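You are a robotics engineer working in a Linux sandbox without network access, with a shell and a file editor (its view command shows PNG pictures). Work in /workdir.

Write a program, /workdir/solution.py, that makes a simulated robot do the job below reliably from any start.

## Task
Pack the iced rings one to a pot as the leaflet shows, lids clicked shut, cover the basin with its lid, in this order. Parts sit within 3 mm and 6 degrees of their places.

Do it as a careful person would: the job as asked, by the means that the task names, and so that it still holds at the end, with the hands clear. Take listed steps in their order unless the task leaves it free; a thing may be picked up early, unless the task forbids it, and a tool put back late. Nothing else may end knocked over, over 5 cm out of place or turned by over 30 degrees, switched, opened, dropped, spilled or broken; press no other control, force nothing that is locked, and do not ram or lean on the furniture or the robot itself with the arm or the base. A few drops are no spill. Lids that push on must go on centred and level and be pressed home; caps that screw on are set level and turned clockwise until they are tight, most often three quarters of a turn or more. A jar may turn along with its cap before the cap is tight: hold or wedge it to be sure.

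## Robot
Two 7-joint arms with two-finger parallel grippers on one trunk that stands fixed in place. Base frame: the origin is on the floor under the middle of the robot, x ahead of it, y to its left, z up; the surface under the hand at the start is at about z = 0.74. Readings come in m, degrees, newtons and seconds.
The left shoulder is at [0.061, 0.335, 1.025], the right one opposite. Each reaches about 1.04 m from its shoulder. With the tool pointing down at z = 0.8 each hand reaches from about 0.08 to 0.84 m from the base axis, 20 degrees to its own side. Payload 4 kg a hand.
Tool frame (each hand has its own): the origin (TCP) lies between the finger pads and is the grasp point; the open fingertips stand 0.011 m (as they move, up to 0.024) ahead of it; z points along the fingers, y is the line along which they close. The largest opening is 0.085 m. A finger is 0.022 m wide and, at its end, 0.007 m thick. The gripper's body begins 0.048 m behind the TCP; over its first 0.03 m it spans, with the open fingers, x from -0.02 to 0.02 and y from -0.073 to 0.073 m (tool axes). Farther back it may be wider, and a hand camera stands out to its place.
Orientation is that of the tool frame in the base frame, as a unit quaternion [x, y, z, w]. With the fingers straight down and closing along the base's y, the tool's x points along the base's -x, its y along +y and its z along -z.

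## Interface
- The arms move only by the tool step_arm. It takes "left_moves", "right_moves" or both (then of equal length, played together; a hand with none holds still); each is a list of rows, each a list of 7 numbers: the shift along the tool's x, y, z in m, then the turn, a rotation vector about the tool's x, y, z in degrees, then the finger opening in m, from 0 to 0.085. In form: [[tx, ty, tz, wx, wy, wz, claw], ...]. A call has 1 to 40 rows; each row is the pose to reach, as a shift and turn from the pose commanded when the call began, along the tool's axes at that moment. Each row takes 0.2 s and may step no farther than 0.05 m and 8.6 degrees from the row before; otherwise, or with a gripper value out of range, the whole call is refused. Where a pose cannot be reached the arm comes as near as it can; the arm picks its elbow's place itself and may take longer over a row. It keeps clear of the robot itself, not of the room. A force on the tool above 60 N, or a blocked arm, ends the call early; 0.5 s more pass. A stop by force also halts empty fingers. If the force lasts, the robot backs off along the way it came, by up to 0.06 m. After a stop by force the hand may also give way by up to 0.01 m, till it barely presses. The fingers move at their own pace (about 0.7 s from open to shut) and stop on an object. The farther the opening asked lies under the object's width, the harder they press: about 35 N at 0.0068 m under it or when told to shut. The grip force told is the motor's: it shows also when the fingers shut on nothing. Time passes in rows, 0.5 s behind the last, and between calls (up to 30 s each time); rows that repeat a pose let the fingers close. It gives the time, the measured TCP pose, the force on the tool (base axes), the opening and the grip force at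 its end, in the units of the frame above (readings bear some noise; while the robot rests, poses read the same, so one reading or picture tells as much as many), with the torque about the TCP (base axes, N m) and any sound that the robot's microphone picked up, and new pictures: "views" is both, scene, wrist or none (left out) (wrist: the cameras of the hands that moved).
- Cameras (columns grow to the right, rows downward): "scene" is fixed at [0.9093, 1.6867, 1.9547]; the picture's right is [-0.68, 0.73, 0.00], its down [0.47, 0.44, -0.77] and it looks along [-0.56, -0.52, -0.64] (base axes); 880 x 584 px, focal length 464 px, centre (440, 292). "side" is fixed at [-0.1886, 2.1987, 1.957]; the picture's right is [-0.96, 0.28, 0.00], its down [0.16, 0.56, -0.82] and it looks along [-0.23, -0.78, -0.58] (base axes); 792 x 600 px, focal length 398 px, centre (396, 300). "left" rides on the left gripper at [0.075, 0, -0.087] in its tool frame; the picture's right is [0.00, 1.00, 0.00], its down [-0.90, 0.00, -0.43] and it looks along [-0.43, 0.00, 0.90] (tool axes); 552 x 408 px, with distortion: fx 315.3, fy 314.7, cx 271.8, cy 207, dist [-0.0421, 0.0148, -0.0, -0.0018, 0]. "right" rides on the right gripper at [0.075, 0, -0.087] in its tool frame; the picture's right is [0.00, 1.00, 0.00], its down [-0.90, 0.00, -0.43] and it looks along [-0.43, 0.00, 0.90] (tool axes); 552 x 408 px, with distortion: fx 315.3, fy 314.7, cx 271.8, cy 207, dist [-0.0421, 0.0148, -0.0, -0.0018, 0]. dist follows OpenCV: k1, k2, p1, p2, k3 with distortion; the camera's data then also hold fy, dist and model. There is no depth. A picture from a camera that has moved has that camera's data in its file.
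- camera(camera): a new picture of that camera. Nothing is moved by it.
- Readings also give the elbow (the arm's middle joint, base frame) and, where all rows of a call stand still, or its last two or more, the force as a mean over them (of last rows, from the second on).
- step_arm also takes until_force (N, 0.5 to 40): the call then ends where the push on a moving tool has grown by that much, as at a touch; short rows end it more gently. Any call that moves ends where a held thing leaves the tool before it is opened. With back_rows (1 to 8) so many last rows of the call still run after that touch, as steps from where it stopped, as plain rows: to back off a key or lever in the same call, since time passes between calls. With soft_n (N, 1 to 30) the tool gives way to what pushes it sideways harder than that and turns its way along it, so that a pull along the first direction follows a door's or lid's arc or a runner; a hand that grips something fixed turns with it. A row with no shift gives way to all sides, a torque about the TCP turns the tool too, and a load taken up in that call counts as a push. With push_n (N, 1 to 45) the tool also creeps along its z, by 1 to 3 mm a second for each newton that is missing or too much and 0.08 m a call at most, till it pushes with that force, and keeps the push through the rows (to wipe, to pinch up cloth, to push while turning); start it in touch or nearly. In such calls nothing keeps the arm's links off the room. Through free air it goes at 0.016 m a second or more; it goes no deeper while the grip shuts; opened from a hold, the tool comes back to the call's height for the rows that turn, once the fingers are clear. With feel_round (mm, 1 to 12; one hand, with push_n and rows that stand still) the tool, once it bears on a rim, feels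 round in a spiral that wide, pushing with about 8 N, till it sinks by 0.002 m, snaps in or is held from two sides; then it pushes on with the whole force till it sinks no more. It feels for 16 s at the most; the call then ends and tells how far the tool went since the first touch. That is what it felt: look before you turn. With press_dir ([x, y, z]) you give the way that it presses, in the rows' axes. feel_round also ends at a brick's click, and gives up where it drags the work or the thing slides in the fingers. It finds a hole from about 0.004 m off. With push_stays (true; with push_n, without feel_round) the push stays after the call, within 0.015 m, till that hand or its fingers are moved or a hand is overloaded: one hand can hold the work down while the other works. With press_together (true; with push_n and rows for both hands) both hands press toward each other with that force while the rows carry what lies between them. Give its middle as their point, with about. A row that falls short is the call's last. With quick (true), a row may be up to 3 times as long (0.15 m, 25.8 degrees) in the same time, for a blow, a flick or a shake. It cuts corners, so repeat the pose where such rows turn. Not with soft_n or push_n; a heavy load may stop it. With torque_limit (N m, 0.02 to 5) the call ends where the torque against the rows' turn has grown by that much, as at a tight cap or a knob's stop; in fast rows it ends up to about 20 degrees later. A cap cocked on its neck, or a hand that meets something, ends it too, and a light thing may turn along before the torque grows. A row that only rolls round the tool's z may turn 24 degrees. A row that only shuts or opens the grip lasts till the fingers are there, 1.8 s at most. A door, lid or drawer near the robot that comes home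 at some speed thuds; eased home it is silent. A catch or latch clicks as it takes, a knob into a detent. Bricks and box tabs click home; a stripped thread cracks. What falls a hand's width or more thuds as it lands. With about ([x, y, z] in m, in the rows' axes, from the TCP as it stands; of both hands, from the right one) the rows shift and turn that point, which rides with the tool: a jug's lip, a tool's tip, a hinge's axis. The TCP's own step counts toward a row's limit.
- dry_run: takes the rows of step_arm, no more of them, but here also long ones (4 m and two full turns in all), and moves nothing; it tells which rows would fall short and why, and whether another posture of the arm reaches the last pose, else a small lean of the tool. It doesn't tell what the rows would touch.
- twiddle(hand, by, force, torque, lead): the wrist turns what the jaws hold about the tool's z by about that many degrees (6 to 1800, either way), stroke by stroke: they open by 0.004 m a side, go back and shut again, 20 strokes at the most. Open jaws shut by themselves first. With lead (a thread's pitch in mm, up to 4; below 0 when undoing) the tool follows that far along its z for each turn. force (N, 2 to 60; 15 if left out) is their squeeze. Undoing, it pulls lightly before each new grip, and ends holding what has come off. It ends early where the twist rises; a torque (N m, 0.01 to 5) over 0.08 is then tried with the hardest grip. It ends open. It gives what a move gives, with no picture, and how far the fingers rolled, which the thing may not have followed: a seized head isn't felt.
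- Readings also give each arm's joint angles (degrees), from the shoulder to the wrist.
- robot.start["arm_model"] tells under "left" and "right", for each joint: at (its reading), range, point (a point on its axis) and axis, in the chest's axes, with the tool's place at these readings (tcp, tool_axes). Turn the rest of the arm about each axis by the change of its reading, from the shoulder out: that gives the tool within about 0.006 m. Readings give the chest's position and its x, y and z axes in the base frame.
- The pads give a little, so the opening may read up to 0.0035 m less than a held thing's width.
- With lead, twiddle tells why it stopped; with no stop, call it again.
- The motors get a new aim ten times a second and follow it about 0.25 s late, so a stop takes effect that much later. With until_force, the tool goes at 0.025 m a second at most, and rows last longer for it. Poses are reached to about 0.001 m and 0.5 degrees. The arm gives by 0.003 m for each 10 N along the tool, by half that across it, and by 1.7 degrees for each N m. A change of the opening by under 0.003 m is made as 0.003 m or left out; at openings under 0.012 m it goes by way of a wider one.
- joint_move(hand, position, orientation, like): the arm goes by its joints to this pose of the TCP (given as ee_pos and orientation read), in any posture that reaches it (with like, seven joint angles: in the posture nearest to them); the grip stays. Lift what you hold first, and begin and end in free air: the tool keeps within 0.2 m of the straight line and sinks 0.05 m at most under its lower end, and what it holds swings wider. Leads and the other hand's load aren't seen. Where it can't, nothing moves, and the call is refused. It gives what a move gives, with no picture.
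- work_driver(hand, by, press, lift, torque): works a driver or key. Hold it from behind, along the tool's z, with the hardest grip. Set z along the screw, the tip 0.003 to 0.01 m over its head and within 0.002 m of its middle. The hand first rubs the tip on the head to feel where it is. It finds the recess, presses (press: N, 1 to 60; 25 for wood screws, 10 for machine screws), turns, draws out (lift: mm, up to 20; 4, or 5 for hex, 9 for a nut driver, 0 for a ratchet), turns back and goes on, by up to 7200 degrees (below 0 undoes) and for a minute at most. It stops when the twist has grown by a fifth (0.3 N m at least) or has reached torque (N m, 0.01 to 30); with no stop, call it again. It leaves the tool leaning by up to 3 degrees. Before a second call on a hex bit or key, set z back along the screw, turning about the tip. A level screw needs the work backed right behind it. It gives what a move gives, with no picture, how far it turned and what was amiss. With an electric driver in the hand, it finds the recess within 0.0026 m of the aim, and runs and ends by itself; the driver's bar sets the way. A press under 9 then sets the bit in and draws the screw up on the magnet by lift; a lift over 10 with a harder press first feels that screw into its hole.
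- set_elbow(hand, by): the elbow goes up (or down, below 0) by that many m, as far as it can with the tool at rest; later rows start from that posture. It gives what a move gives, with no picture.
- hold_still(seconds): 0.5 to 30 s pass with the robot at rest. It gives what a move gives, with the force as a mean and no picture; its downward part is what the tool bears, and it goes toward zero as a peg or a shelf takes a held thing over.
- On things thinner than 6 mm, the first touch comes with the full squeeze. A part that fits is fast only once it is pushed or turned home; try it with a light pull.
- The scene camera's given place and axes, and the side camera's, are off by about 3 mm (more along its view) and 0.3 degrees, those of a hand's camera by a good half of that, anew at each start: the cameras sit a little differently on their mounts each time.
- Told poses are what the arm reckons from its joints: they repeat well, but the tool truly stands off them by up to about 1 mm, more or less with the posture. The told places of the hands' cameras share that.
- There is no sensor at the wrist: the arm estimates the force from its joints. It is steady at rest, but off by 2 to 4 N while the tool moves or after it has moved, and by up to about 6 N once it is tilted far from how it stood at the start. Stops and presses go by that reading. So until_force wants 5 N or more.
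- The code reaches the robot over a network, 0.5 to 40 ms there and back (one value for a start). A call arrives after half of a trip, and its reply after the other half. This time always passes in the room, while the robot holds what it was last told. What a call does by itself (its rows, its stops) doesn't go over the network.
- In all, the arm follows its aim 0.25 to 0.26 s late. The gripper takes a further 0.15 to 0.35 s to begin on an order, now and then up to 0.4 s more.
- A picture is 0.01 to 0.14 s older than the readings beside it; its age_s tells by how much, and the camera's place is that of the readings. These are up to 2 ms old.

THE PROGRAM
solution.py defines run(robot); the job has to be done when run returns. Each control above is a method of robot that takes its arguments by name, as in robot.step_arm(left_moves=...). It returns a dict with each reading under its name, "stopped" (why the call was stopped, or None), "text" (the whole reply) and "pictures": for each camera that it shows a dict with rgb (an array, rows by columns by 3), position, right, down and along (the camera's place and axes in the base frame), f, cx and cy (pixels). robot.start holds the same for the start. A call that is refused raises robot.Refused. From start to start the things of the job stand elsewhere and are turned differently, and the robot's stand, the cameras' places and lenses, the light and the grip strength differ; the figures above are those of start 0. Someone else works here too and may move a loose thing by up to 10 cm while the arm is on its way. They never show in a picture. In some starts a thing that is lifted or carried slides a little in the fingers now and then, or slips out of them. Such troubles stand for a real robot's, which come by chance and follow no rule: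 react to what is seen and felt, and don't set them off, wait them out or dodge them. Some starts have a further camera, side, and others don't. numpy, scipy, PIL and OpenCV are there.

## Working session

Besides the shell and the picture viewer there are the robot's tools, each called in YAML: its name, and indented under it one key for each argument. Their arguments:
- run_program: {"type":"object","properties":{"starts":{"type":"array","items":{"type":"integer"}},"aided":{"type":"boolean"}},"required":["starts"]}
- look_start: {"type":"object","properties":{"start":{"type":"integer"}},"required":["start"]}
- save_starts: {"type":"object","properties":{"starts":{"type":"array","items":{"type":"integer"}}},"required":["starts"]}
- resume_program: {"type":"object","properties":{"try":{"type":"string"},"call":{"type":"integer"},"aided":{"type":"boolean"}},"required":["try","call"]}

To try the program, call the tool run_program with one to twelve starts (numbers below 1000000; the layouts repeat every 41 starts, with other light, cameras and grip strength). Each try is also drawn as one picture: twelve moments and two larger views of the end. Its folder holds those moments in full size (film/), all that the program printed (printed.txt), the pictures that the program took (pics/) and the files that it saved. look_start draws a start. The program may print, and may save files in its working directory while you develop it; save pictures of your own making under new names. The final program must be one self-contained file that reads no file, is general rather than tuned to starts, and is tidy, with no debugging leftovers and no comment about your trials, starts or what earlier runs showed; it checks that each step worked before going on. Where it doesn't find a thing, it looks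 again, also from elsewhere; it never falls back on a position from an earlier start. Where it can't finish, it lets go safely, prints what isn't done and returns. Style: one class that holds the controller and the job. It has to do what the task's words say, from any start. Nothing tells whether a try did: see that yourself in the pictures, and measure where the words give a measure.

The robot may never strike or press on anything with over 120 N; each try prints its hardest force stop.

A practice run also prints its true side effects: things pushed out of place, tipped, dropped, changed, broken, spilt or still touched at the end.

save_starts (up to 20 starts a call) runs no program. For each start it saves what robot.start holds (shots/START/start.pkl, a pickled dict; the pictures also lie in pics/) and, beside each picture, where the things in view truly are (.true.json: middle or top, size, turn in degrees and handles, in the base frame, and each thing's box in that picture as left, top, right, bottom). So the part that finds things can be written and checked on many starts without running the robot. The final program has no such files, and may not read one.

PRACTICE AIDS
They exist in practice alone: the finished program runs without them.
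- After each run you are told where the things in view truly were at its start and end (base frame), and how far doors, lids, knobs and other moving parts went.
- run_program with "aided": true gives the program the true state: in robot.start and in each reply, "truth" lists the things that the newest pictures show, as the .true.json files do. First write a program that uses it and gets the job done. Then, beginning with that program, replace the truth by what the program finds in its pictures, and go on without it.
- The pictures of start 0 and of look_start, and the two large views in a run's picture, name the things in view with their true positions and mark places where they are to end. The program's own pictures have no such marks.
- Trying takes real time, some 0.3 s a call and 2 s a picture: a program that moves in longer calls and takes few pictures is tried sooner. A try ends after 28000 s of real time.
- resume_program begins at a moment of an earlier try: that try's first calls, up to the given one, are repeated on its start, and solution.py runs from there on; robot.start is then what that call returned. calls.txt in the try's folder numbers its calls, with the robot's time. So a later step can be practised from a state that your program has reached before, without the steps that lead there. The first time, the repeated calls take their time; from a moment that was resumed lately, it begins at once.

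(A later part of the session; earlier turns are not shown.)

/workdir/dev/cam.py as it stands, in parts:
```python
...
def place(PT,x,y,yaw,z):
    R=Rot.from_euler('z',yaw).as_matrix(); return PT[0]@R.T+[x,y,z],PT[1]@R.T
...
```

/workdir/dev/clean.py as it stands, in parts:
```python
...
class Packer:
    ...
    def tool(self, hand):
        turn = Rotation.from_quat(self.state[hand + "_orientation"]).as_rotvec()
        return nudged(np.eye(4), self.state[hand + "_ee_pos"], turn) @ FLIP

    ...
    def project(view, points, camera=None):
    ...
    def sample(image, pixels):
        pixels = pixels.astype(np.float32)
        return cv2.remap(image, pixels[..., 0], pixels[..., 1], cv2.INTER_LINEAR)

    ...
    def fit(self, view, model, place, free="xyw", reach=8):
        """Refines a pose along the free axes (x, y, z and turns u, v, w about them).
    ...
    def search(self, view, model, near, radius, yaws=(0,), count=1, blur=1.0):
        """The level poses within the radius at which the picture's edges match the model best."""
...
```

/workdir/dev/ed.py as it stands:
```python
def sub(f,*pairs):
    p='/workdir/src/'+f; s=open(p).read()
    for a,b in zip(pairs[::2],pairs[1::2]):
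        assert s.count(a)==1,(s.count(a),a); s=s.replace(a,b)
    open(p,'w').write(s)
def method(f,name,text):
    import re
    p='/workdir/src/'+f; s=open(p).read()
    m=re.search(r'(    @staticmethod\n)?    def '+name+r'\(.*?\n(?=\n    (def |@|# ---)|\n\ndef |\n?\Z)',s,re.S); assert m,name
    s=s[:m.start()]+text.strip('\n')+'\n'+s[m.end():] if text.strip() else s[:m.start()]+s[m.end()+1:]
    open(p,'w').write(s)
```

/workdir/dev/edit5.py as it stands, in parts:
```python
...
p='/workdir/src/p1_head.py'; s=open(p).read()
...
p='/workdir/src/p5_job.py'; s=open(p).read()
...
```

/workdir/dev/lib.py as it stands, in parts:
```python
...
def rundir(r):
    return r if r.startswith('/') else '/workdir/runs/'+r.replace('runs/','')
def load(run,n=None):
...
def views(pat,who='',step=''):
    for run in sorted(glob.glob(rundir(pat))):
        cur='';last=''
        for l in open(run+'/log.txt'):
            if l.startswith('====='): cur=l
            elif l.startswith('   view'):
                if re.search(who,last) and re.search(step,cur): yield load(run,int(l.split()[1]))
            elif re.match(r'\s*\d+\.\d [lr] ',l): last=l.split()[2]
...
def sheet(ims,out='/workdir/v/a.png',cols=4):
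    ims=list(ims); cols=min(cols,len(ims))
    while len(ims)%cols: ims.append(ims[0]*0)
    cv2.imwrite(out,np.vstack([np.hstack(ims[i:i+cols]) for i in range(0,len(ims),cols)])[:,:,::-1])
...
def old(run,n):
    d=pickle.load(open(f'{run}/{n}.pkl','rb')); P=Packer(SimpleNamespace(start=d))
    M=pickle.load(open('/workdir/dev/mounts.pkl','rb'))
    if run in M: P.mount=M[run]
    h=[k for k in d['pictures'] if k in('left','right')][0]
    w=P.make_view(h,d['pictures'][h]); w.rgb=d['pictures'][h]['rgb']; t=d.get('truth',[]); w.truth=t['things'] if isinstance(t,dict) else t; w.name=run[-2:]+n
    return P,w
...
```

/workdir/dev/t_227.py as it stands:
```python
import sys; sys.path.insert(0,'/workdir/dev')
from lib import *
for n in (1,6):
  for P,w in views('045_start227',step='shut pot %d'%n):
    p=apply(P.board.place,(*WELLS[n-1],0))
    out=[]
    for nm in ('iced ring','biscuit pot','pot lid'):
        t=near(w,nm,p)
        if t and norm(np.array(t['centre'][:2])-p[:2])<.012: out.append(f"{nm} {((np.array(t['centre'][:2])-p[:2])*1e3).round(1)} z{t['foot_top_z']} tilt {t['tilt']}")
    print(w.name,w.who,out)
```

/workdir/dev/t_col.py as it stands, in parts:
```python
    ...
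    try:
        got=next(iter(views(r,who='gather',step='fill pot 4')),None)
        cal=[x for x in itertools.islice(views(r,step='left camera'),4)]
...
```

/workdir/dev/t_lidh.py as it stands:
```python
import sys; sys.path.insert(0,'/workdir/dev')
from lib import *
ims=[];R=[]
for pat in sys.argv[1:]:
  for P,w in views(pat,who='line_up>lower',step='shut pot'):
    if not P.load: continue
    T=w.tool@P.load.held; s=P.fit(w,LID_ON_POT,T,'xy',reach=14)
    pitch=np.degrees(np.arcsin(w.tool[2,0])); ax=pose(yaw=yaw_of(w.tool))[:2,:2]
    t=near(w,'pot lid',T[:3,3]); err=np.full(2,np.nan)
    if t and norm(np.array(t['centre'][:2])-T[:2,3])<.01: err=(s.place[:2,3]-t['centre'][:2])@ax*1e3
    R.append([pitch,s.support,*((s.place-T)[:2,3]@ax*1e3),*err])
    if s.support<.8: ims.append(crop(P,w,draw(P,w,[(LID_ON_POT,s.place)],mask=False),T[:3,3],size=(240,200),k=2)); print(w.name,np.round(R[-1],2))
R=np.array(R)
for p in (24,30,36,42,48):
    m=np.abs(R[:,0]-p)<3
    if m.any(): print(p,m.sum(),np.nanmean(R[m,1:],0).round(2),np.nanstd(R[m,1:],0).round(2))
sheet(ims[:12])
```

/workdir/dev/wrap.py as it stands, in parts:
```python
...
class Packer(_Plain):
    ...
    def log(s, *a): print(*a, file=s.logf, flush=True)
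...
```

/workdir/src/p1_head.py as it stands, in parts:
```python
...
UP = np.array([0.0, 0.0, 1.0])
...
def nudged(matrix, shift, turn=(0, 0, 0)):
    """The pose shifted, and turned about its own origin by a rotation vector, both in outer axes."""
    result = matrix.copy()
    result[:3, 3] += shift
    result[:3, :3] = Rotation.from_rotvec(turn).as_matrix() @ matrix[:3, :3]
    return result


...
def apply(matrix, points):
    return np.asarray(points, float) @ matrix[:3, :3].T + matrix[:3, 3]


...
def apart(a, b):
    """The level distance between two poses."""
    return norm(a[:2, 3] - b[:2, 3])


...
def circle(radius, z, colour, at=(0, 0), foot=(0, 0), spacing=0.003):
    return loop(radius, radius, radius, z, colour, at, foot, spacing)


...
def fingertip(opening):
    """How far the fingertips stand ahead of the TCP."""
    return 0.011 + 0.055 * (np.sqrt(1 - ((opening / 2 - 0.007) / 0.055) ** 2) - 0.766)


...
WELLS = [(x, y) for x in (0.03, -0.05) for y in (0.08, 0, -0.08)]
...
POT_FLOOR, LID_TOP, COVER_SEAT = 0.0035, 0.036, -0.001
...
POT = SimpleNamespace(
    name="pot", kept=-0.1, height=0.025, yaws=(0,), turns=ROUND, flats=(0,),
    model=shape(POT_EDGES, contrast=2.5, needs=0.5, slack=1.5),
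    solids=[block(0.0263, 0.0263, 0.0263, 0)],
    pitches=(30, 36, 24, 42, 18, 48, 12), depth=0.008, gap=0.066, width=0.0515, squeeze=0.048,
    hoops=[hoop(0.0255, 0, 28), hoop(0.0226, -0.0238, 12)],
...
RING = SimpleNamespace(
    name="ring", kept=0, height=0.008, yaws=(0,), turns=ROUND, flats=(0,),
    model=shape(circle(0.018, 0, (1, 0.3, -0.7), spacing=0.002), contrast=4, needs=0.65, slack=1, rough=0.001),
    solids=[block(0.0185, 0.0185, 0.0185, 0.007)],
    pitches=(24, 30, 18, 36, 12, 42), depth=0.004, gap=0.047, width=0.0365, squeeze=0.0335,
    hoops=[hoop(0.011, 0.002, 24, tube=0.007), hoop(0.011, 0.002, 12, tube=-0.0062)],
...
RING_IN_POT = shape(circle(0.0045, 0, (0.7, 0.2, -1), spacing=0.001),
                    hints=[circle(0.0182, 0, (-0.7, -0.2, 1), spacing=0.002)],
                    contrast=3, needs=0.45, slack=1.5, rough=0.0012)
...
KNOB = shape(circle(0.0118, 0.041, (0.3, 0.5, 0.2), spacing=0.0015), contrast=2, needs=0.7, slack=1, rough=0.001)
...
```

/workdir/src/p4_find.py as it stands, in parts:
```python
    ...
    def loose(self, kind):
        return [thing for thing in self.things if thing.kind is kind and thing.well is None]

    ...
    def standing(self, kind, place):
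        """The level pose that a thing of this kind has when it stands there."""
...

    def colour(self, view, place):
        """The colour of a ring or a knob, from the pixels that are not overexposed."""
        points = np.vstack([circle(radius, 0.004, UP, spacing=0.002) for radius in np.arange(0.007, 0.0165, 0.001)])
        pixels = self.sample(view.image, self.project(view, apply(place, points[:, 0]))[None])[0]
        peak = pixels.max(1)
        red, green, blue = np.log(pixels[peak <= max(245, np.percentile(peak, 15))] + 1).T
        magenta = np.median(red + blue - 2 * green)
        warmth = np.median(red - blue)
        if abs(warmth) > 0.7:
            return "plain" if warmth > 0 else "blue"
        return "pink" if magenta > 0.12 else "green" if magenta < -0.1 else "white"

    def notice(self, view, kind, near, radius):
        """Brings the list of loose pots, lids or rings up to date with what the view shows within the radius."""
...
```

```bash
cd /workdir; python3 - <<'E'
import sys; sys.path.insert(0,'dev')
from ed import *
method('p4_find.py','colour','''    def colour(self, view, place):
        """The colour of a ring or a knob, from the pixels that are not overexposed, against the fingers' grey."""
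        opening = self.state[view.hand + "_width"]
        flanks = [(0.011, side * (opening / 2 + 0.0035), z - fingertip(opening))
                  for side in (-1, 1) for z in np.linspace(0.003, 0.03, 50)]
        points = np.vstack([circle(radius, 0.004, UP, spacing=0.002) for radius in np.arange(0.007, 0.0165, 0.001)])
        grey, pixels = (self.sample(view.image, self.project(view, where)[None])[0] + 1
                        for where in (apply(view.tool, flanks), apply(place, points[:, 0])))
        peak = pixels.max(1)
        red, green, blue = np.log(pixels[peak <= max(245, np.percentile(peak, 15))] / np.median(grey, axis=0)).T
        magenta = np.median(red + blue - 2 * green)
        warmth = np.median(red - blue)
        if abs(warmth) > 0.55:
            return "plain" if warmth > 0 else "blue"
        return "pink" if magenta > 0.17 else "green" if magenta < -0.09 else "white"
''')
E
cat > dev/t_col2.py <<'E'
import sys; sys.path.insert(0,'/workdir/dev')
from lib import *
import inspect
src=open('/workdir/src/p4_find.py').read(); a=src.index('    def colour'); b=src.index('        if abs(warmth)',a)
exec('class C:\n'+src[a:b]+'        return magenta, warmth, np.median(grey,0)[1]')
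from multiprocessing import Pool
def one(r):
    out=[];ref=None;kn=[]
    for P,w in views(r,who='gather|fetch>travel',step='fill pot'):
        if w.hand not in ('left','right') or not P.basin: continue
        L=[t for t in P.loose(RING)]
        f=P.notice(w,RING,P.standing(RING,P.basin.place),.17) if ref is None else [t for t in L]
        if ref is None:
            if len(f)!=8: return [],[]
            F=np.array([C.colour(P,w,t.place) for t in f]); o=np.argsort(-F[:,1]); o=np.r_[o[2:][np.argsort(F[o[2:],0])],o[:2]]
            ref=[(f[i].place,k//2) for k,i in enumerate(o)]
        for pl,c in ref:
            s=P.fit(w,RING.model,pl,'xy')
            if s.good and s.shown>.95 and apart(s.place,pl)<.004: out.append((c,*C.colour(P,w,s.place),np.degrees(np.arcsin(w.tool[2,0])),int(r.split('start')[1]),int(w.name.split('/v')[1][:3])))
    for P,w in views(r,who='covered',step='cover'):
        k=P.fit(w,KNOB,nudged(P.basin.place,COVER_SEAT*UP),'xy'); kn.append(C.colour(P,w,nudged(k.place,.037*UP)))
    return out,kn
with Pool(8) as p: res=p.map(one,sorted(sum((glob.glob('/workdir/runs/'+a) for a in ('02[45]*','03[589]*','04[1456]*')),[])))
R=np.array(sum((o for o,k in res),[])); K=np.array(sum((k for o,k in res),[])); print(len(R))
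for c,nm in enumerate(('green','white','pink','brown')):
    X=R[R[:,0]==c]; print(nm,len(X),'mag',np.percentile(X[:,1],[0,1,50,99,100]).round(2),'warm',np.percentile(X[:,2],[0,1,50,99,100]).round(2))
    for i in (X[:,1].argmin(),X[:,1].argmax()): print('     ',X[i].round(2))
print('grey',np.percentile(R[:,3],[0,1,50,99,100])); print('knob',len(K),K.min(0),K.max(0))
E
nproc; time python3 dev/t_col2.py
```

```text
2
3853
green 978 mag [-0.34 -0.32 -0.26 -0.18 -0.14] warm [-0.1  -0.09  0.    0.16  0.21]
      [  0.    -0.34   0.08 141.6   25.77  34.    63.  ]
      [  0.    -0.14   0.01 151.73  25.29  34.    58.  ]
white 855 mag [-0.25 -0.05  0.04  0.23  0.32] warm [-0.17 -0.14 -0.05  0.13  0.25]
      [  1.    -0.25   0.04 117.01  25.29  30.   108.  ]
      [  1.     0.32   0.16 125.76  25.41  46.   136.  ]
pink 865 mag [-0.27 -0.    0.3   0.36  0.4 ] warm [-0.11 -0.02  0.13  0.29  0.37]
      [  2.    -0.27   0.01 130.9   25.54  32.   109.  ]
      [ 2.    0.4   0.21 99.52 25.54 31.   63.  ]
brown 1155 mag [-0.51 -0.46 -0.36 -0.27 -0.17] warm [0.92 0.96 1.11 1.31 1.38]
      [  3.    -0.51   1.18 141.6   25.77  34.    63.  ]
      [  3.    -0.17   1.05 125.09  25.65 235.    74.  ]
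grey [ 63.8964  78.8696 106.9537 151.7303 167.8798]
knob 61 [-0.4852 -1.2883 88.0757] [ -0.3051  -1.083  157.1773]
real	2m27.335s
user	4m16.473s
sys	0m1.377s
```

```bash
cd /workdir; python3 dev/t_fin.py '046*'; python3 dev/t_jolt.py '046*'; python3 dev/t_lidh.py '046*' 2>/dev/null | tail -5;  grep -h "fit LID_IN_HAND" runs/046*/log.txt | awk '{print $6}' | sort | uniq -c | head
```

```text
start300 1 [ 1.   1.   0.2  0.9  1.2  1.9 -0.1 -0.2 -1.  -1. ]
start301 1 [ 0.   3.  -0.9 -0.8 -0.9  2.2 -0.1 -1.8  0.6 -2.2]
start301 6 [-2.  -1.  -1.2  0.3 -3.2 -0.7  0.7  0.5  2.6  0.1]
66
ring-pot [-0.35  0.15] [0.69 0.82] [1.   1.41 1.41 2.01 3.  ]
pot-well [-0.02  0.11] [0.65 0.65] [0.97 1.16 1.3  1.38 1.42]
ring-well [-0.37  0.26] [0.84 0.71] [1.01 1.25 1.85 2.27 3.23]
err rp [-0.08 -0.03] [0.51 0.55] [0.63 0.9  1.11 1.21 1.83]
err rw [-0.03 -0.1 ] [0.74 0.69] [0.77 1.11 1.51 1.93 2.62]
24 4 [ 0.61 -1.67  0.14   nan   nan] [0.02 0.95 0.13  nan  nan]
30 1 [ 1.   -0.61  0.23   nan   nan] [ 0.  0.  0. nan nan]
36 59 [ 0.99 -0.6   0.06 -0.36  0.09] [0.07 0.45 0.2  0.73 0.48]
42 1 [ 0.71  0.37  0.43  0.01 -0.22] [0. 0. 0. 0. 0.]
48 1 [0.62 1.37 0.17  nan  nan] [ 0.  0.  0. nan nan]
      1 0.48
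      1 0.70
      1 0.73
      4 0.98
     59 1.00Traceback (most recent call last):
  File "/workdir/dev/t_jolt.py", line 29, in <module>
    lf=[l for l in L if 'fit LID_ON_POT line_up' in l][-1]
       ~~~~~~~~~~~~~~~~~~~~~~~~~~~~~~~~~~~~~~~~~~~~~~~^^^^
IndexError: list index out of range
```

```bash
cd /workdir; sed -i "s/'fit LID_ON_POT line_up' in l/re.search('fit LID_\\\\\\\\w+ line_up',l)/" dev/t_jolt.py; python3 dev/t_jolt.py '046*' | tail -22; sed -i "s/'045_start227'/sys.argv[1]/; s/for n in (1,6)/for n in map(int,sys.argv[2:])/" dev/t_227.py; python3 dev/t_227.py 046_start301 1 6;  awk '/===== shut pot 1/,/===== shut pot 2/' runs/046_start301/log.txt | cut -c1-200 | grep -v "unfold\|notice"; awk '/===== shut pot 6/,/===== set the/' runs/046_start301/log.txt | cut -c1-200 | grep -v "unfold\|notice"
```

```text
046_start116 4 ring [0. 0.] pot [0. 1.] | press ring [1. 0.] pot [ 0. -1.] F [-0.8, 1.4, 0.8] e 0.5 0.1 0.3 ('40', '36') ---  ok sup 1.00 [-0.3 -0.4  0. ] 
046_start123 6 ring [0. 0.] pot [0. 0.] | press ring [0. 0.] pot [-1. -1.] F [0.4, 0.2, 0.7] e  0.1 -0.  -0.1 ('28', '24') ---  ok sup 1.00 [0.5 0.3 0. ] 
046_start227 3 ring [0. 0.] pot [ 1. -1.] | press ring [ 0. -1.] pot [0. 0.] F [-1.9, 0.0, 0.3] e  0.2 -0.5  0.1 ('30', '36') ---  ok sup 1.00 [-0.5 -0.1  0. ] err [0.7 0.4] top 0.796 tilt 0
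046_start233 5 ring [0. 0.] pot [-1.  0.] | press ring [0. 0.] pot [ 1. -1.] F [-0.2, 0.9, 4.7] e -0.3  0.   0.1 ('36', '36') ---  ok sup 1.00 [-0.1  0.1  0. ] 
046_start234 2 ring [0. 0.] pot [-1.  1.] | press ring [0. 0.] pot [0. 0.] F [-0.1, -0.3, 1.5] e -0.1  0.5 -0.1 ('22', '36') ---  ok sup 1.00 [-0.4 -0.   0. ] err [-0.6  0. ] top 0.796 tilt 1
046_start301 2 ring [0. 0.] pot [-1.  1.] | press ring [-1.  0.] pot [ 0. -1.] F [1.0, 0.2, 2.9] e -0.6  0.3 -0.1 ('41', '36') ---  ok sup 0.98 [-0.1 -0.   0. ] 
046_start302 6 ring [0. 0.] pot [-1.  1.] | press ring [0. 0.] pot [0. 0.] F [-0.3, -1.8, 0.2] e -0.1  0.1 -0.2 ('31', '36') ---  ok sup 1.00 [-0.2 -0.1  0. ] 
65 0.06153846153846154 0.06153846153846154 1.6769230769230767 0.015384615384615385
(array([ 0,  3, 18, 21, 14,  7,  1,  0,  0,  1,  0]), array([-2, -1,  0,  1,  2,  3,  4,  5,  6,  7,  8,  9]))
301/v091 shut pot 1 set_lid>bring>carry>inspect>look>travel ['iced ring [0.  0.7] z[0.751, 0.766] tilt 0', 'biscuit pot [ 0.  -1.3] z[0.747, 0.772] tilt 0']
301/v092 shut pot 1 set_lid>bring>carry>fetch>gather>overlook>travel ['iced ring [-0.7  0.3] z[0.751, 0.766] tilt 0', 'biscuit pot [-0.7 -1.7] z[0.747, 0.772] tilt 0']
301/v093 shut pot 1 set_lid>bring>carry>fetch>travel ['iced ring [-0.7  0.3] z[0.751, 0.766] tilt 0', 'biscuit pot [-0.7 -1.7] z[0.747, 0.772] tilt 0']
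301/v094 shut pot 1 set_lid>bring>carry>fetch>take>lower ['iced ring [-0.7  0.3] z[0.751, 0.766] tilt 0', 'biscuit pot [-0.7 -1.7] z[0.747, 0.772] tilt 0']
301/v095 shut pot 1 set_lid>bring>carry>line_up>travel ['iced ring [-0.7  0.3] z[0.751, 0.766] tilt 0', 'biscuit pot [-0.7 -1.7] z[0.747, 0.772] tilt 0']
301/v096 shut pot 1 set_lid>bring>carry>line_up>lower ['iced ring [-0.6 -0.1] z[0.751, 0.766] tilt 0', 'biscuit pot [-0.6 -2.1] z[0.747, 0.772] tilt 0', 'pot lid [-0.6 -1.1] z[0.779, 0.796] tilt 0']
301/v097 shut pot 1 set_lid>bring>release>rise ['iced ring [-0.7  2.4] z[0.751, 0.766] tilt 0', 'biscuit pot [-0.7  0.4] z[0.747, 0.772] tilt 0', 'pot lid [-0.7 -0.6] z[0.767, 0.783] tilt 0']
301/v098 shut pot 1 set_lid>press ['iced ring [-0.7  2.4] z[0.751, 0.766] tilt 0', 'biscuit pot [-0.7 -0.6] z[0.747, 0.772] tilt 0', 'pot lid [-0.7 -0.6] z[0.767, 0.783] tilt 0']
301/v130 shut pot 6 set_lid>bring>carry>inspect>look>travel ['iced ring [-0.4 -1.9] z[0.751, 0.766] tilt 0', 'biscuit pot [ 0.6 -0.9] z[0.747, 0.772] tilt 0']
301/v131 shut pot 6 set_lid>bring>carry>fetch>travel ['iced ring [-0.5 -1.9] z[0.751, 0.766] tilt 0', 'biscuit pot [ 0.5 -0.9] z[0.747, 0.772] tilt 0']
301/v132 shut pot 6 set_lid>bring>carry>fetch>take>lower ['iced ring [-0.5 -1.9] z[0.751, 0.766] tilt 0', 'biscuit pot [ 0.5 -0.9] z[0.747, 0.772] tilt 0']
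301/v133 shut pot 6 set_lid>bring>carry>line_up>travel ['iced ring [-0.5 -1.9] z[0.751, 0.766] tilt 0', 'biscuit pot [ 0.5 -0.9] z[0.747, 0.772] tilt 0']
301/v134 shut pot 6 set_lid>bring>carry>line_up>lower ['iced ring [ 0.  -2.1] z[0.751, 0.766] tilt 0', 'biscuit pot [ 1.  -1.1] z[0.747, 0.772] tilt 0']
301/v135 shut pot 6 set_lid>bring>release>rise ['iced ring [-0.5 -0.9] z[0.751, 0.766] tilt 0', 'biscuit pot [0.5 0.1] z[0.747, 0.772] tilt 0']
301/v136 shut pot 6 set_lid>press ['iced ring [-1.5 -0.9] z[0.751, 0.766] tilt 0', 'biscuit pot [-0.5  0.1] z[0.747, 0.772] tilt 0']
301/v137 shut pot 6 set_lid>press ['iced ring [-2.5 -0.9] z[0.751, 0.766] tilt 0', 'biscuit pot [-0.5  0.1] z[0.747, 0.772] tilt 0']
===== shut pot 1 769
 722.0 l park>travel n24 p [0.4601 0.4004 1.0895] y0 pi10 e [ 0.1  0.4 -0.5] 0.2 F [-0.3, 0.5, 0.5] w 0.0472 0.0 q [-44   8 -37  92   4  71   6] ey 0.37 
 734.9 r set_lid>bring>carry>inspect>look>travel n25 p [0.6548 0.2152 0.8504] y43 pi40 e [-1.   1.2  2.4] 0.2 F [0.7, -1.1, 3.0] w 0.0852 0.1 q [ 66  64  54  70 -83  38  51] ey 0.01 
   view 91
     fit BOARD still_there ok sup 1.00 sh 0.18 [0.6289 0.1349 0.757 ] y1.5 d [1.2 0.2 0. ] err [-0.1 -0.1] top 0.757 tilt 0
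     fit POT see_pot ok sup 0.83 sh 1.00 [0.6566 0.2145 0.772 ] y1.5 d [0.1 0.1 0. ] err [0.6 0.5] top 0.772 tilt 0
     fit RING_IN_POT seated ok sup 1.00 sh 1.00 [0.6564 0.2157 0.7585] y1.5 d [-0.1  1.2  0. ] err [ 0.4 -0.3] top 0.766 tilt 0
 738.7 r set_lid>bring>carry>park>travel n16 p [ 0.5792 -0.0005  1.0487] y25 pi10 e [-0.8 -0.5 -1.3] 0.4 F [2.0, 0.5, 1.6] w 0.0852 0.1 q [ 61  47  71  58 -48  89  18] ey -0.06 
 744.6 r set_lid>bring>carry>fetch>gather>overlook>travel n12 p [ 0.5004 -0.2602  0.9077] y0 pi25 e [-0.7 -0.3  0.1] 0.3 F [-1.5, -0.2, 2.2] w 0.0852 0.0 q [ 66  31  75 126 -63  33  51] ey -0.13 
   view 92
   plan right lid [ 0.536 -0.173] yaw 20 pitch 36 clear 7.2 tilt 0 spin 20 z 0.760 t 0.1
 747.6 r set_lid>bring>carry>fetch>travel n9 p [ 0.5325 -0.1737  0.8477] y20 pi36 e [-0.3 -0.1 -0.3] 0.3 F [0.4, 1.0, 1.4] w 0.0704 0.1 q [  60   42   62  131 -114   41  108] ey -0.09 
   view 93
 752.2 r set_lid>bring>carry>fetch>take>lower n19 p [ 0.533  -0.174   0.7939] y20 pi36 e [-0.1 -0.5  0.1] 0.2 F [0.6, 0.0, 2.3] w 0.0704 0.1 q [  57   54   59  133 -127   50  115] ey -0.05 
   view 94
     fit LID take ok sup 1.00 sh 1.00 [ 0.5362 -0.1727  0.76  ] y-0.0 d [ 0.1 -0.2  0. ] err [0.2 0.3] top 0.76 tilt 0
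 755.0 r set_lid>bring>carry>fetch>take>seize>lower n11 p [ 0.5331 -0.1739  0.7695] y20 pi36 e [-0.1 -0.1 -0.3] 0.2 F [-0.4, 1.5, 2.3] w 0.0704 0.2 q [  56   58   58  133 -131   53  116] ey -0.03 
 756.5 r set_lid>bring>carry>fetch>take>seize n3 p [ 0.5331 -0.1739  0.7697] y20 pi36 e [-0.1 -0.1 -0. ] 0.1 F [0.2, 1.6, 2.3] w 0.0592 24.2 q [  56   58   58  133 -131   53  116] ey -0.03 
 761.2 r set_lid>bring>carry>line_up>travel n21 p [0.6012 0.1659 0.8438] y41 pi36 e [-0.4 -0.1  0.1] 0.3 F [0.5, -1.2, 1.7] w 0.0592 24.2 q [ 69  57  49  84 -80  34  56] ey -0.0 
   view 95
     fit BOARD still_there ok sup 1.00 sh 0.64 [0.6287 0.1353 0.757 ] y1.5 d [-0.2  0.4  0. ] err [-0.3  0.3] top 0.757 tilt 0
     fit POT see_pot ok sup 0.72 sh 0.95 [0.6564 0.2149 0.772 ] y1.5 d [-0.  0.  0.] err [0.4 0.9] top 0.772 tilt 0
 763.2 r set_lid>bring>carry>line_up>travel n7 p [0.6528 0.2129 0.843 ] y42 pi36 e [-1.1  0.1 -0.7] 0.4 F [0.7, 1.7, 3.1] w 0.0592 23.5 q [ 64  64  52  66 -73  40  41] ey 0.01 
 766.7 r set_lid>bring>carry>line_up>lower n15 p [0.6544 0.2134 0.8053] y42 pi36 e [0.5 0.6 0.6] 0.4 F [1.1, 1.7, 1.7] w 0.0592 23.5 q [ 64  68  50  66 -77  37  45] ey 0.02 
   view 96
     fit LID_IN_HAND line_up ok sup 1.00 sh 0.79 [0.6562 0.2151 0.7956] y41.9 d [-0.8 -0.5  0. ] err [0.2 0.1] top 0.796 tilt 0
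     fit BOARD still_there ok sup 1.00 sh 0.24 [0.6288 0.1349 0.757 ] y1.5 d [ 0.1 -0.4  0. ] err [-0.2 -0.1] top 0.757 tilt 0
 770.1 r set_lid>bring>carry>lower n14 p [0.6541 0.2134 0.793 ] y42 pi36 e [-0.5  0.2  0.3] 0.2 F [-0.2, 1.6, 2.2] w 0.0592 24.2 q [ 64  68  49  66 -77  36  45] ey 0.02 
 771.5 r set_lid>bring>release n4 p [0.6541 0.2134 0.7929] y42 pi36 e [ 0.   0.  -0.1] 0.0 F [-0.2, 1.6, 1.8] w 0.07 0.1 q [ 64  68  49  66 -77  36  45] ey 0.02 ['heard: snap']
 773.4 r set_lid>bring>release>rise n7 p [0.6543 0.2134 0.838 ] y42 pi36 e [0.2 0.  0. ] 0.0 F [1.9, 0.2, 1.1] w 0.07 0.1 q [ 64  65  53  65 -74  40  41] ey 0.01 
   view 97
     fit POT see_pot ok sup 0.73 sh 1.00 [0.6557 0.2159 0.772 ] y1.5 d [-0.8  1.4  0. ] err [-0.3 -0.1] top 0.772 tilt 0
     fit LID_ON_POT seated ok sup 1.00 sh 1.00 [0.6561 0.2156 0.783 ] y1.5 d [ 0.4 -0.4  0. ] err [0.1 0.6] top 0.783 tilt 0
 775.2 r set_lid>press n6 p [0.6522 0.2119 0.8283] y41 pi36 e [-0.2 -0.4 -0.1] 0.2 F [1.8, 0.2, 0.6] w 0.0 32.2 q [ 64  66  52  66 -75  39  42] ey 0.01 
 777.5 r set_lid>press>lower n9 p [0.6521 0.2124 0.8106] y41 pi36 e [-0.3  0.1  0.2] 0.2 F [0.1, 0.7, 2.1] w 0.0 32.7 q [ 64  67  50  67 -76  37  44] ey 0.02 
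 780.8 r set_lid>press n14 p [0.6517 0.2122 0.8077] y41 pi37 e [-0.6 -0.2 -2.8] 1.0 F [-0.7, 1.2, 16.3] w 0.0 31.7 q [ 64  66  48  68 -78  36  46] ey 0.01 
 782.7 r set_lid>press n7 p [0.6589 0.2185 0.8412] y41 pi36 e [ -1.7  -1.9 -15. ] 1.2 F [0.2, 2.2, 1.4] w 0.0 32.7 q [ 63  66  52  63 -71  41  38] ey 0.01 
 784.4 r set_lid>press n6 p [0.6537 0.2132 0.8381] y41 pi36 e [-0.5 -0.2  0.1] 0.3 F [0.6, 0.6, 2.1] w 0.07 0.1 q [ 64  65  51  66 -72  39  41] ey 0.01 
   view 98
     fit POT see_pot ok sup 0.66 sh 1.00 [0.6556 0.2159 0.772 ] y1.5 d [-0.  0.  0.] err [-0.4  0.9] top 0.772 tilt 0
     fit LID_ON_POT seated ok sup 1.00 sh 1.00 [0.6561 0.2155 0.783 ] y1.5 d [ 0.5 -0.4  0. ] err [0.1 0.5] top 0.783 tilt 0
===== shut pot 2 834
===== shut pot 6 1094
1049.7 r park>travel n15 p [0.5807 0.0003 1.0501] y25 pi10 e [0.7 0.3 0.1] 0.2 F [0.7, 0.6, 0.2] w 0.07 0.0 q [  14   43  -47   54 -146  -84  154] ey -0.27 
1068.5 r set_lid>bring>carry>inspect>look>travel n20 p [0.5796 0.0545 0.8474] y37 pi40 e [-1.5  0.4 -0.6] 0.2 F [0.9, 1.5, 2.9] w 0.0852 0.0 q [  69   51   53  107 -109   35   90] ey -0.02 
   view 130
     fit BOARD still_there ok sup 1.00 sh 0.77 [0.6284 0.1352 0.757 ] y1.5 d [0.1 0.1 0. ] err [-0.6  0.2] top 0.757 tilt 0
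     fit POT see_pot ok sup 0.84 sh 1.00 [0.5813 0.0538 0.772 ] y1.5 d [ 0.  -0.3  0. ] err [0.3 0.8] top 0.772 tilt 0
     fit RING_IN_POT seated ok sup 1.00 sh 1.00 [0.58   0.0533 0.7585] y1.5 d [-1.3 -0.5  0. ] err [0.  1.3] top 0.766 tilt 0
1072.0 r set_lid>bring>carry>park>travel n13 p [0.5791 0.0002 1.0498] y25 pi10 e [-0.9  0.2 -0.2] 0.1 F [2.3, -1.2, 2.1] w 0.0852 0.0 q [ 61  48  73  57 -49  91  19] ey -0.06 
   plan right lid [ 0.596 -0.351] yaw 30 pitch 36 clear 8.4 tilt 0 spin 30 z 0.760 t 0.0
1079.2 r set_lid>bring>carry>fetch>travel n17 p [ 0.5929 -0.3525  0.848 ] y30 pi36 e [-0.8  0.3  0. ] 0.3 F [-0.3, 2.8, 2.0] w 0.07 0.0 q [  1  36  25 117 -89  40 124] ey -0.33 
   view 131
1083.8 r set_lid>bring>carry>fetch>take>lower n19 p [ 0.5947 -0.3534  0.7937] y30 pi36 e [ 0.  -0.1 -0.1] 0.1 F [-1.0, -0.7, 3.1] w 0.07 0.0 q [   0   44   24  118 -102   41  138] ey -0.34 
   view 132
     fit LID take ok sup 1.00 sh 1.00 [ 0.5975 -0.3515  0.76  ] y-0.0 d [0.1 0.2 0. ] 
1086.6 r set_lid>bring>carry>fetch>take>seize>lower n11 p [ 0.5946 -0.3524  0.7694] y30 pi36 e [-0.2  0.7 -0.4] 0.1 F [-1.6, 1.3, 2.8] w 0.07 0.1 q [   0   47   23  118 -107   42  143] ey -0.34 
1088.1 r set_lid>bring>carry>fetch>take>seize n3 p [ 0.5946 -0.3524  0.7694] y30 pi36 e [-0.1  0.4 -0.3] 0.1 F [-1.2, 1.3, 2.9] w 0.058 16.5 q [   0   47   23  118 -107   42  143] ey -0.34 
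1093.0 r set_lid>bring>carry>line_up>travel n22 p [0.5263 0.0054 0.8437] y41 pi36 e [-0.3 -0.2  0.3] 0.2 F [0.3, 0.8, 2.2] w 0.058 16.5 q [  42   35   13  116 -121   14  126] ey -0.17 
   view 133
     fit BOARD still_there ok sup 1.00 sh 0.42 [0.6279 0.1353 0.757 ] y1.5 d [-0.5  0.2  0. ] err [-1.1  0.3] top 0.757 tilt 0
     fit POT see_pot ok sup 0.65 sh 0.95 [0.5812 0.0541 0.772 ] y1.5 d [0.5 0.  0. ] err [0.2 1.1] top 0.772 tilt 0
1095.1 r set_lid>bring>carry>line_up>travel n7 p [0.5781 0.0525 0.8441] y41 pi36 e [-0.9  0.4  0.7] 0.1 F [1.9, 1.0, 1.6] w 0.058 16.5 q [  25   42  -15  102 -107   -5  117] ey -0.22 
1098.7 r set_lid>bring>carry>line_up>lower n15 p [0.5786 0.0521 0.8047] y41 pi36 e [-0.4 -0.   0.3] 0.2 F [1.9, 0.3, 2.6] w 0.058 16.0 q [  40   45    8  103 -115   10  118] ey -0.15 
   view 134
     fit LID_IN_HAND line_up ok sup 1.00 sh 0.75 [0.5806 0.0542 0.7953] y41.5 d [-0.2  0.1  0. ] 
     fit BOARD still_there ok sup 1.00 sh 0.50 [0.6284 0.1351 0.757 ] y1.5 d [ 0.5 -0.2  0. ] err [-0.6  0.1] top 0.757 tilt 0
1102.1 r set_lid>bring>carry>lower n14 p [0.5791 0.0521 0.7927] y41 pi36 e [-0.1  0.1  0.3] 0.2 F [1.2, -0.7, 1.5] w 0.058 16.1 q [  42   47   11  104 -118   13  120] ey -0.13 
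1103.4 r set_lid>bring>release n4 p [0.5791 0.052  0.7926] y41 pi36 e [ 0.  -0.1 -0.1] 0.5 F [0.4, 0.1, 1.5] w 0.0704 0.0 q [  42   47   12  104 -119   14  120] ey -0.13 
1105.3 r set_lid>bring>release>rise n7 p [0.5792 0.052  0.8378] y41 pi36 e [ 0.1 -0.1  0.1] 0.1 F [0.2, 0.2, 1.0] w 0.0704 0.2 q [  27   42  -10  102 -107   -2  116] ey -0.21 
   view 135
     fit POT see_pot ok sup 0.70 sh 1.00 [0.5807 0.0544 0.772 ] y1.5 d [-1.   0.5  0. ] err [-0.3  0.4] top 0.772 tilt 0
     fit LID_ON_POT seated ok sup 1.00 sh 1.00 [0.5811 0.0541 0.783 ] y1.5 d [ 0.4 -0.2  0. ] 
1107.1 r set_lid>press n6 p [0.5773 0.0508 0.8286] y42 pi36 e [-0.2 -0.1  0.2] 0.2 F [0.7, 0.0, 1.4] w 0.0 33.4 q [  32   42   -2  103 -108    3  114] ey -0.18 
1109.4 r set_lid>press>lower n9 p [0.5776 0.0504 0.8105] y42 pi36 e [ 0.1 -0.5  0.1] 0.2 F [0.6, 1.4, 0.8] w 0.0 33.4 q [  39   44    7  104 -113   10  117] ey -0.15 
1112.7 r set_lid>press n14 p [0.5774 0.0511 0.8076] y42 pi37 e [-0.1  0.4 -2.8] 0.9 F [0.8, 0.1, 15.9] w 0.0 31.6 q [  42   45   13  105 -118   14  120] ey -0.13 
1114.8 r set_lid>press n7 p [0.5848 0.056  0.8429] y42 pi36 e [ -2.3  -2.3 -13.2] 1.0 F [1.3, 1.1, 2.6] w 0.0 33.2 q [  21   43  -20  100 -104   -8  117] ey -0.23 
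1116.5 r set_lid>press n6 p [0.5792 0.0521 0.8385] y41 pi36 e [0.1 0.1 0.8] 0.3 F [-0.3, 2.1, 2.1] w 0.0708 0.1 q [  28   42  -10  102 -100   -2  109] ey -0.2 
   view 136
     fit POT see_pot ok sup 0.64 sh 1.00 [0.5797 0.0543 0.772 ] y1.5 d [-1.1 -0.1  0. ] err [-0.3  0.3] top 0.772 tilt 0
     fit LID_ON_POT seated ok sup 1.00 sh 1.00 [0.5796 0.0544 0.783 ] y1.5 d [-0.   0.1  0. ] 
1118.5 r set_lid>press n6 p [0.5757 0.0514 0.8284] y41 pi36 e [-0.2  0.3 -0. ] 0.3 F [0.0, 1.1, 2.3] w 0.0 29.8 q [  37   42    4  104 -107    7  112] ey -0.16 
1120.8 r set_lid>press>lower n9 p [0.5757 0.0516 0.811 ] y41 pi36 e [-0.2  0.5  0.6] 0.2 F [1.9, 1.3, 1.9] w 0.0 29.6 q [  40   44    9  104 -112   10  114] ey -0.14 
1124.1 r set_lid>press n14 p [0.5758 0.0507 0.8066] y41 pi37 e [-0.  -0.6 -4. ] 1.4 F [2.4, -0.9, 24.1] w 0.0 31.7 q [  45   45   16  106 -119   16  119] ey -0.12 ['heard: snap']
1126.3 r set_lid>press n7 p [0.5821 0.0562 0.8372] y41 pi36 e [ -3.4  -1.8 -17.9] 1.5 F [-0.6, 2.9, 1.1] w 0.0 29.6 q [  25   43  -14  101 -104   -4  114] ey -0.21 
1128.0 r set_lid>press n6 p [0.5796 0.052  0.8379] y41 pi36 e [ 0.4 -0.1 -0.1] 0.2 F [0.3, 0.6, 1.1] w 0.0708 0.0 q [  29   42   -8  102 -103    0  111] ey -0.2 
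   view 137
     fit POT see_pot ok sup 0.69 sh 1.00 [0.5791 0.0542 0.772 ] y1.5 d [-0.5 -0.1  0. ] err [-0.9  0.2] top 0.772 tilt 0
     fit LID_ON_POT seated ok sup 1.00 sh 1.00 [0.5794 0.0542 0.783 ] y1.5 d [ 0.3 -0.   0. ] 
===== set the sign up 1184
```

```bash
cd /workdir; cat dev/t_drag.py; cat > dev/t_drag2.py <<'E'
import sys; sys.path.insert(0,'/workdir/dev')
from lib import *
R=[];fin=[]
for r in sorted(sum((glob.glob('/workdir/runs/'+a) for a in sys.argv[1:]),[])):
    txt=open(r+'/log.txt').read()
    for blk in txt.split('===== ')[1:]:
        if not re.match('(shut|fill) pot',blk) or '!!!!' in blk: continue
        n=int(blk.split()[2]); L=blk.split('\n'); seq=[]
        for i,l in enumerate(L):
            if l.startswith('   view'): v=int(l.split()[1])
            if 'fit POT see_pot' in l and ' ok ' in l: pot=np.array(re.search(r'\[(.*?)\]',l).group(1).split(),float)[:2]
            if 'fit RING_IN_POT seated ok' in l:
                ring=np.array(re.search(r'\[(.*?)\]',l).group(1).split(),float)[:2]
                d=pickle.load(open(f'{r}/v{v:03d}.pkl','rb')); b=[x for x in d['things'] if x[0]=='board'][0][1]; p=apply(b,(*WELLS[n-1],0))[:2]
                seq.append((ring,pot,p))
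        for (r0,p0,w0),(r1,p1,w1) in zip(seq,seq[1:]):
            want=(p0+w0)/2-r0; u=want/norm(want); got=r1-r0; pm=p1-p0; v_=np.array([-u[1],u[0]])
            R.append([norm(want),got@u,got@v_,pm@u,norm((p1+w1)/2-r1),(blk[0]=='s')*1e-3])
        if seq: fin.append([(blk[0]=='s')*1e-3,(len(seq)-1)*1e-3,norm(seq[0][0]-(seq[0][1]+seq[0][2])/2),norm(seq[-1][0]-seq[-1][1]),norm(seq[-1][0]-seq[-1][2])])
R=np.array(R)*1e3; fin=np.array(fin)*1e3
for k in (0,1):
    X=R[R[:,5]==k]; print(k,len(X),'want,got,side,pot,resid',X[:,:5].mean(0).round(2),X[:,:5].std(0).round(2),np.percentile(X[:,4],[25,50,75,90,100]).round(2))
    X=fin[fin[:,0]==k]; print('   drags',np.bincount(X[:,1].round().astype(int)),[np.percentile(X[:,j],[25,50,75,90,100]).round(2) for j in (2,3,4)])
E
python3 dev/t_drag2.py '04[56]*'
```

```text
import glob,re,sys,numpy as np
np.set_printoptions(precision=1,suppress=True)
n=0
for run in sorted(glob.glob('/workdir/runs/'+sys.argv[1])):
    seq=[];pot=None;out=[]
    def flush():
        if seq: out.append('>'.join(f'{x:.1f}' for x in seq))
    for l in open(run+'/log.txt'):
        if l.startswith('====='): flush(); seq=[]
        m=re.match(r'\s+fit (\S+) (\S+) (ok|NO) .*? \[([^]]*)\] y\S+ d \[([^]]*)\]',l)
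        if m and m[1]=='RING_IN_POT' and m[2]=='seated' and m[3]=='ok': seq.append(np.hypot(*np.array(m[5].split(),float)[:2]))
    flush(); print(run[-11:],'  '.join(out))
0 107 want,got,side,pot,resid [2.1  2.04 0.07 0.95 0.84] [0.83 1.01 0.57 0.54 0.35] [0.59 0.81 1.06 1.27 1.86]
   drags [52 66 16  3] [array([0.76, 1.44, 2.63, 3.19, 4.32]), array([0.51, 0.72, 1.02, 1.22, 1.5 ]), array([0.54, 0.78, 1.02, 1.25, 1.87])]
1 19 want,got,side,pot,resid [ 1.27  1.06 -0.28  0.57  0.63] [0.11 0.32 0.41 0.45 0.19] [0.51 0.6  0.75 0.86 1.  ]
   drags [115  19] [array([0.57, 0.82, 1.11, 1.25, 1.9 ]), array([0.59, 0.81, 1.01, 1.26, 1.56]), array([0.57, 0.83, 1.07, 1.32, 3.23])]
```

```bash
cd /workdir; cat > dev/t_col3.py <<'E'
import sys; sys.path.insert(0,'/workdir/dev')
from lib import *
ims=[]
for r,n in (('*_start30',108),('*_start46',136),('*_start32',109),('*_start34',63),('*_start34',58),('*_start31',63),('045_start235',74)):
  for run in sorted(glob.glob('/workdir/runs/'+r))[::-1]:
    if not os.path.exists(f'{run}/v{n:03d}.pkl'): continue
    P,w=load(run,n)
    if 'fill' not in w.step: continue
    f=P.notice(w,RING,P.standing(RING,P.basin.place),.17); im=w.rgb.copy()
    for t in f:
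        p=P.project(w,t.place[:3,3][None])[0]; cv2.putText(im,P.colour(w,t.place),tuple(p.astype(int)),0,.45,(255,0,0),1)
    opening=P.state[w.hand+'_width']
    fl=[(0.011, side * (opening / 2 + 0.0035), z - fingertip(opening)) for side in (-1, 1) for z in np.linspace(0.003, 0.03, 10)]
    for p in P.project(w,apply(w.tool,fl)): cv2.circle(im,tuple(p.round().astype(int)),1,(255,255,0),-1)
    cv2.putText(im,run[14:17]+' '+w.name,(5,20),0,0.6,(255,0,0),2); ims.append(im); break
sheet(ims,cols=4)
E
python3 dev/t_col3.py
```

```text
(no output)
```

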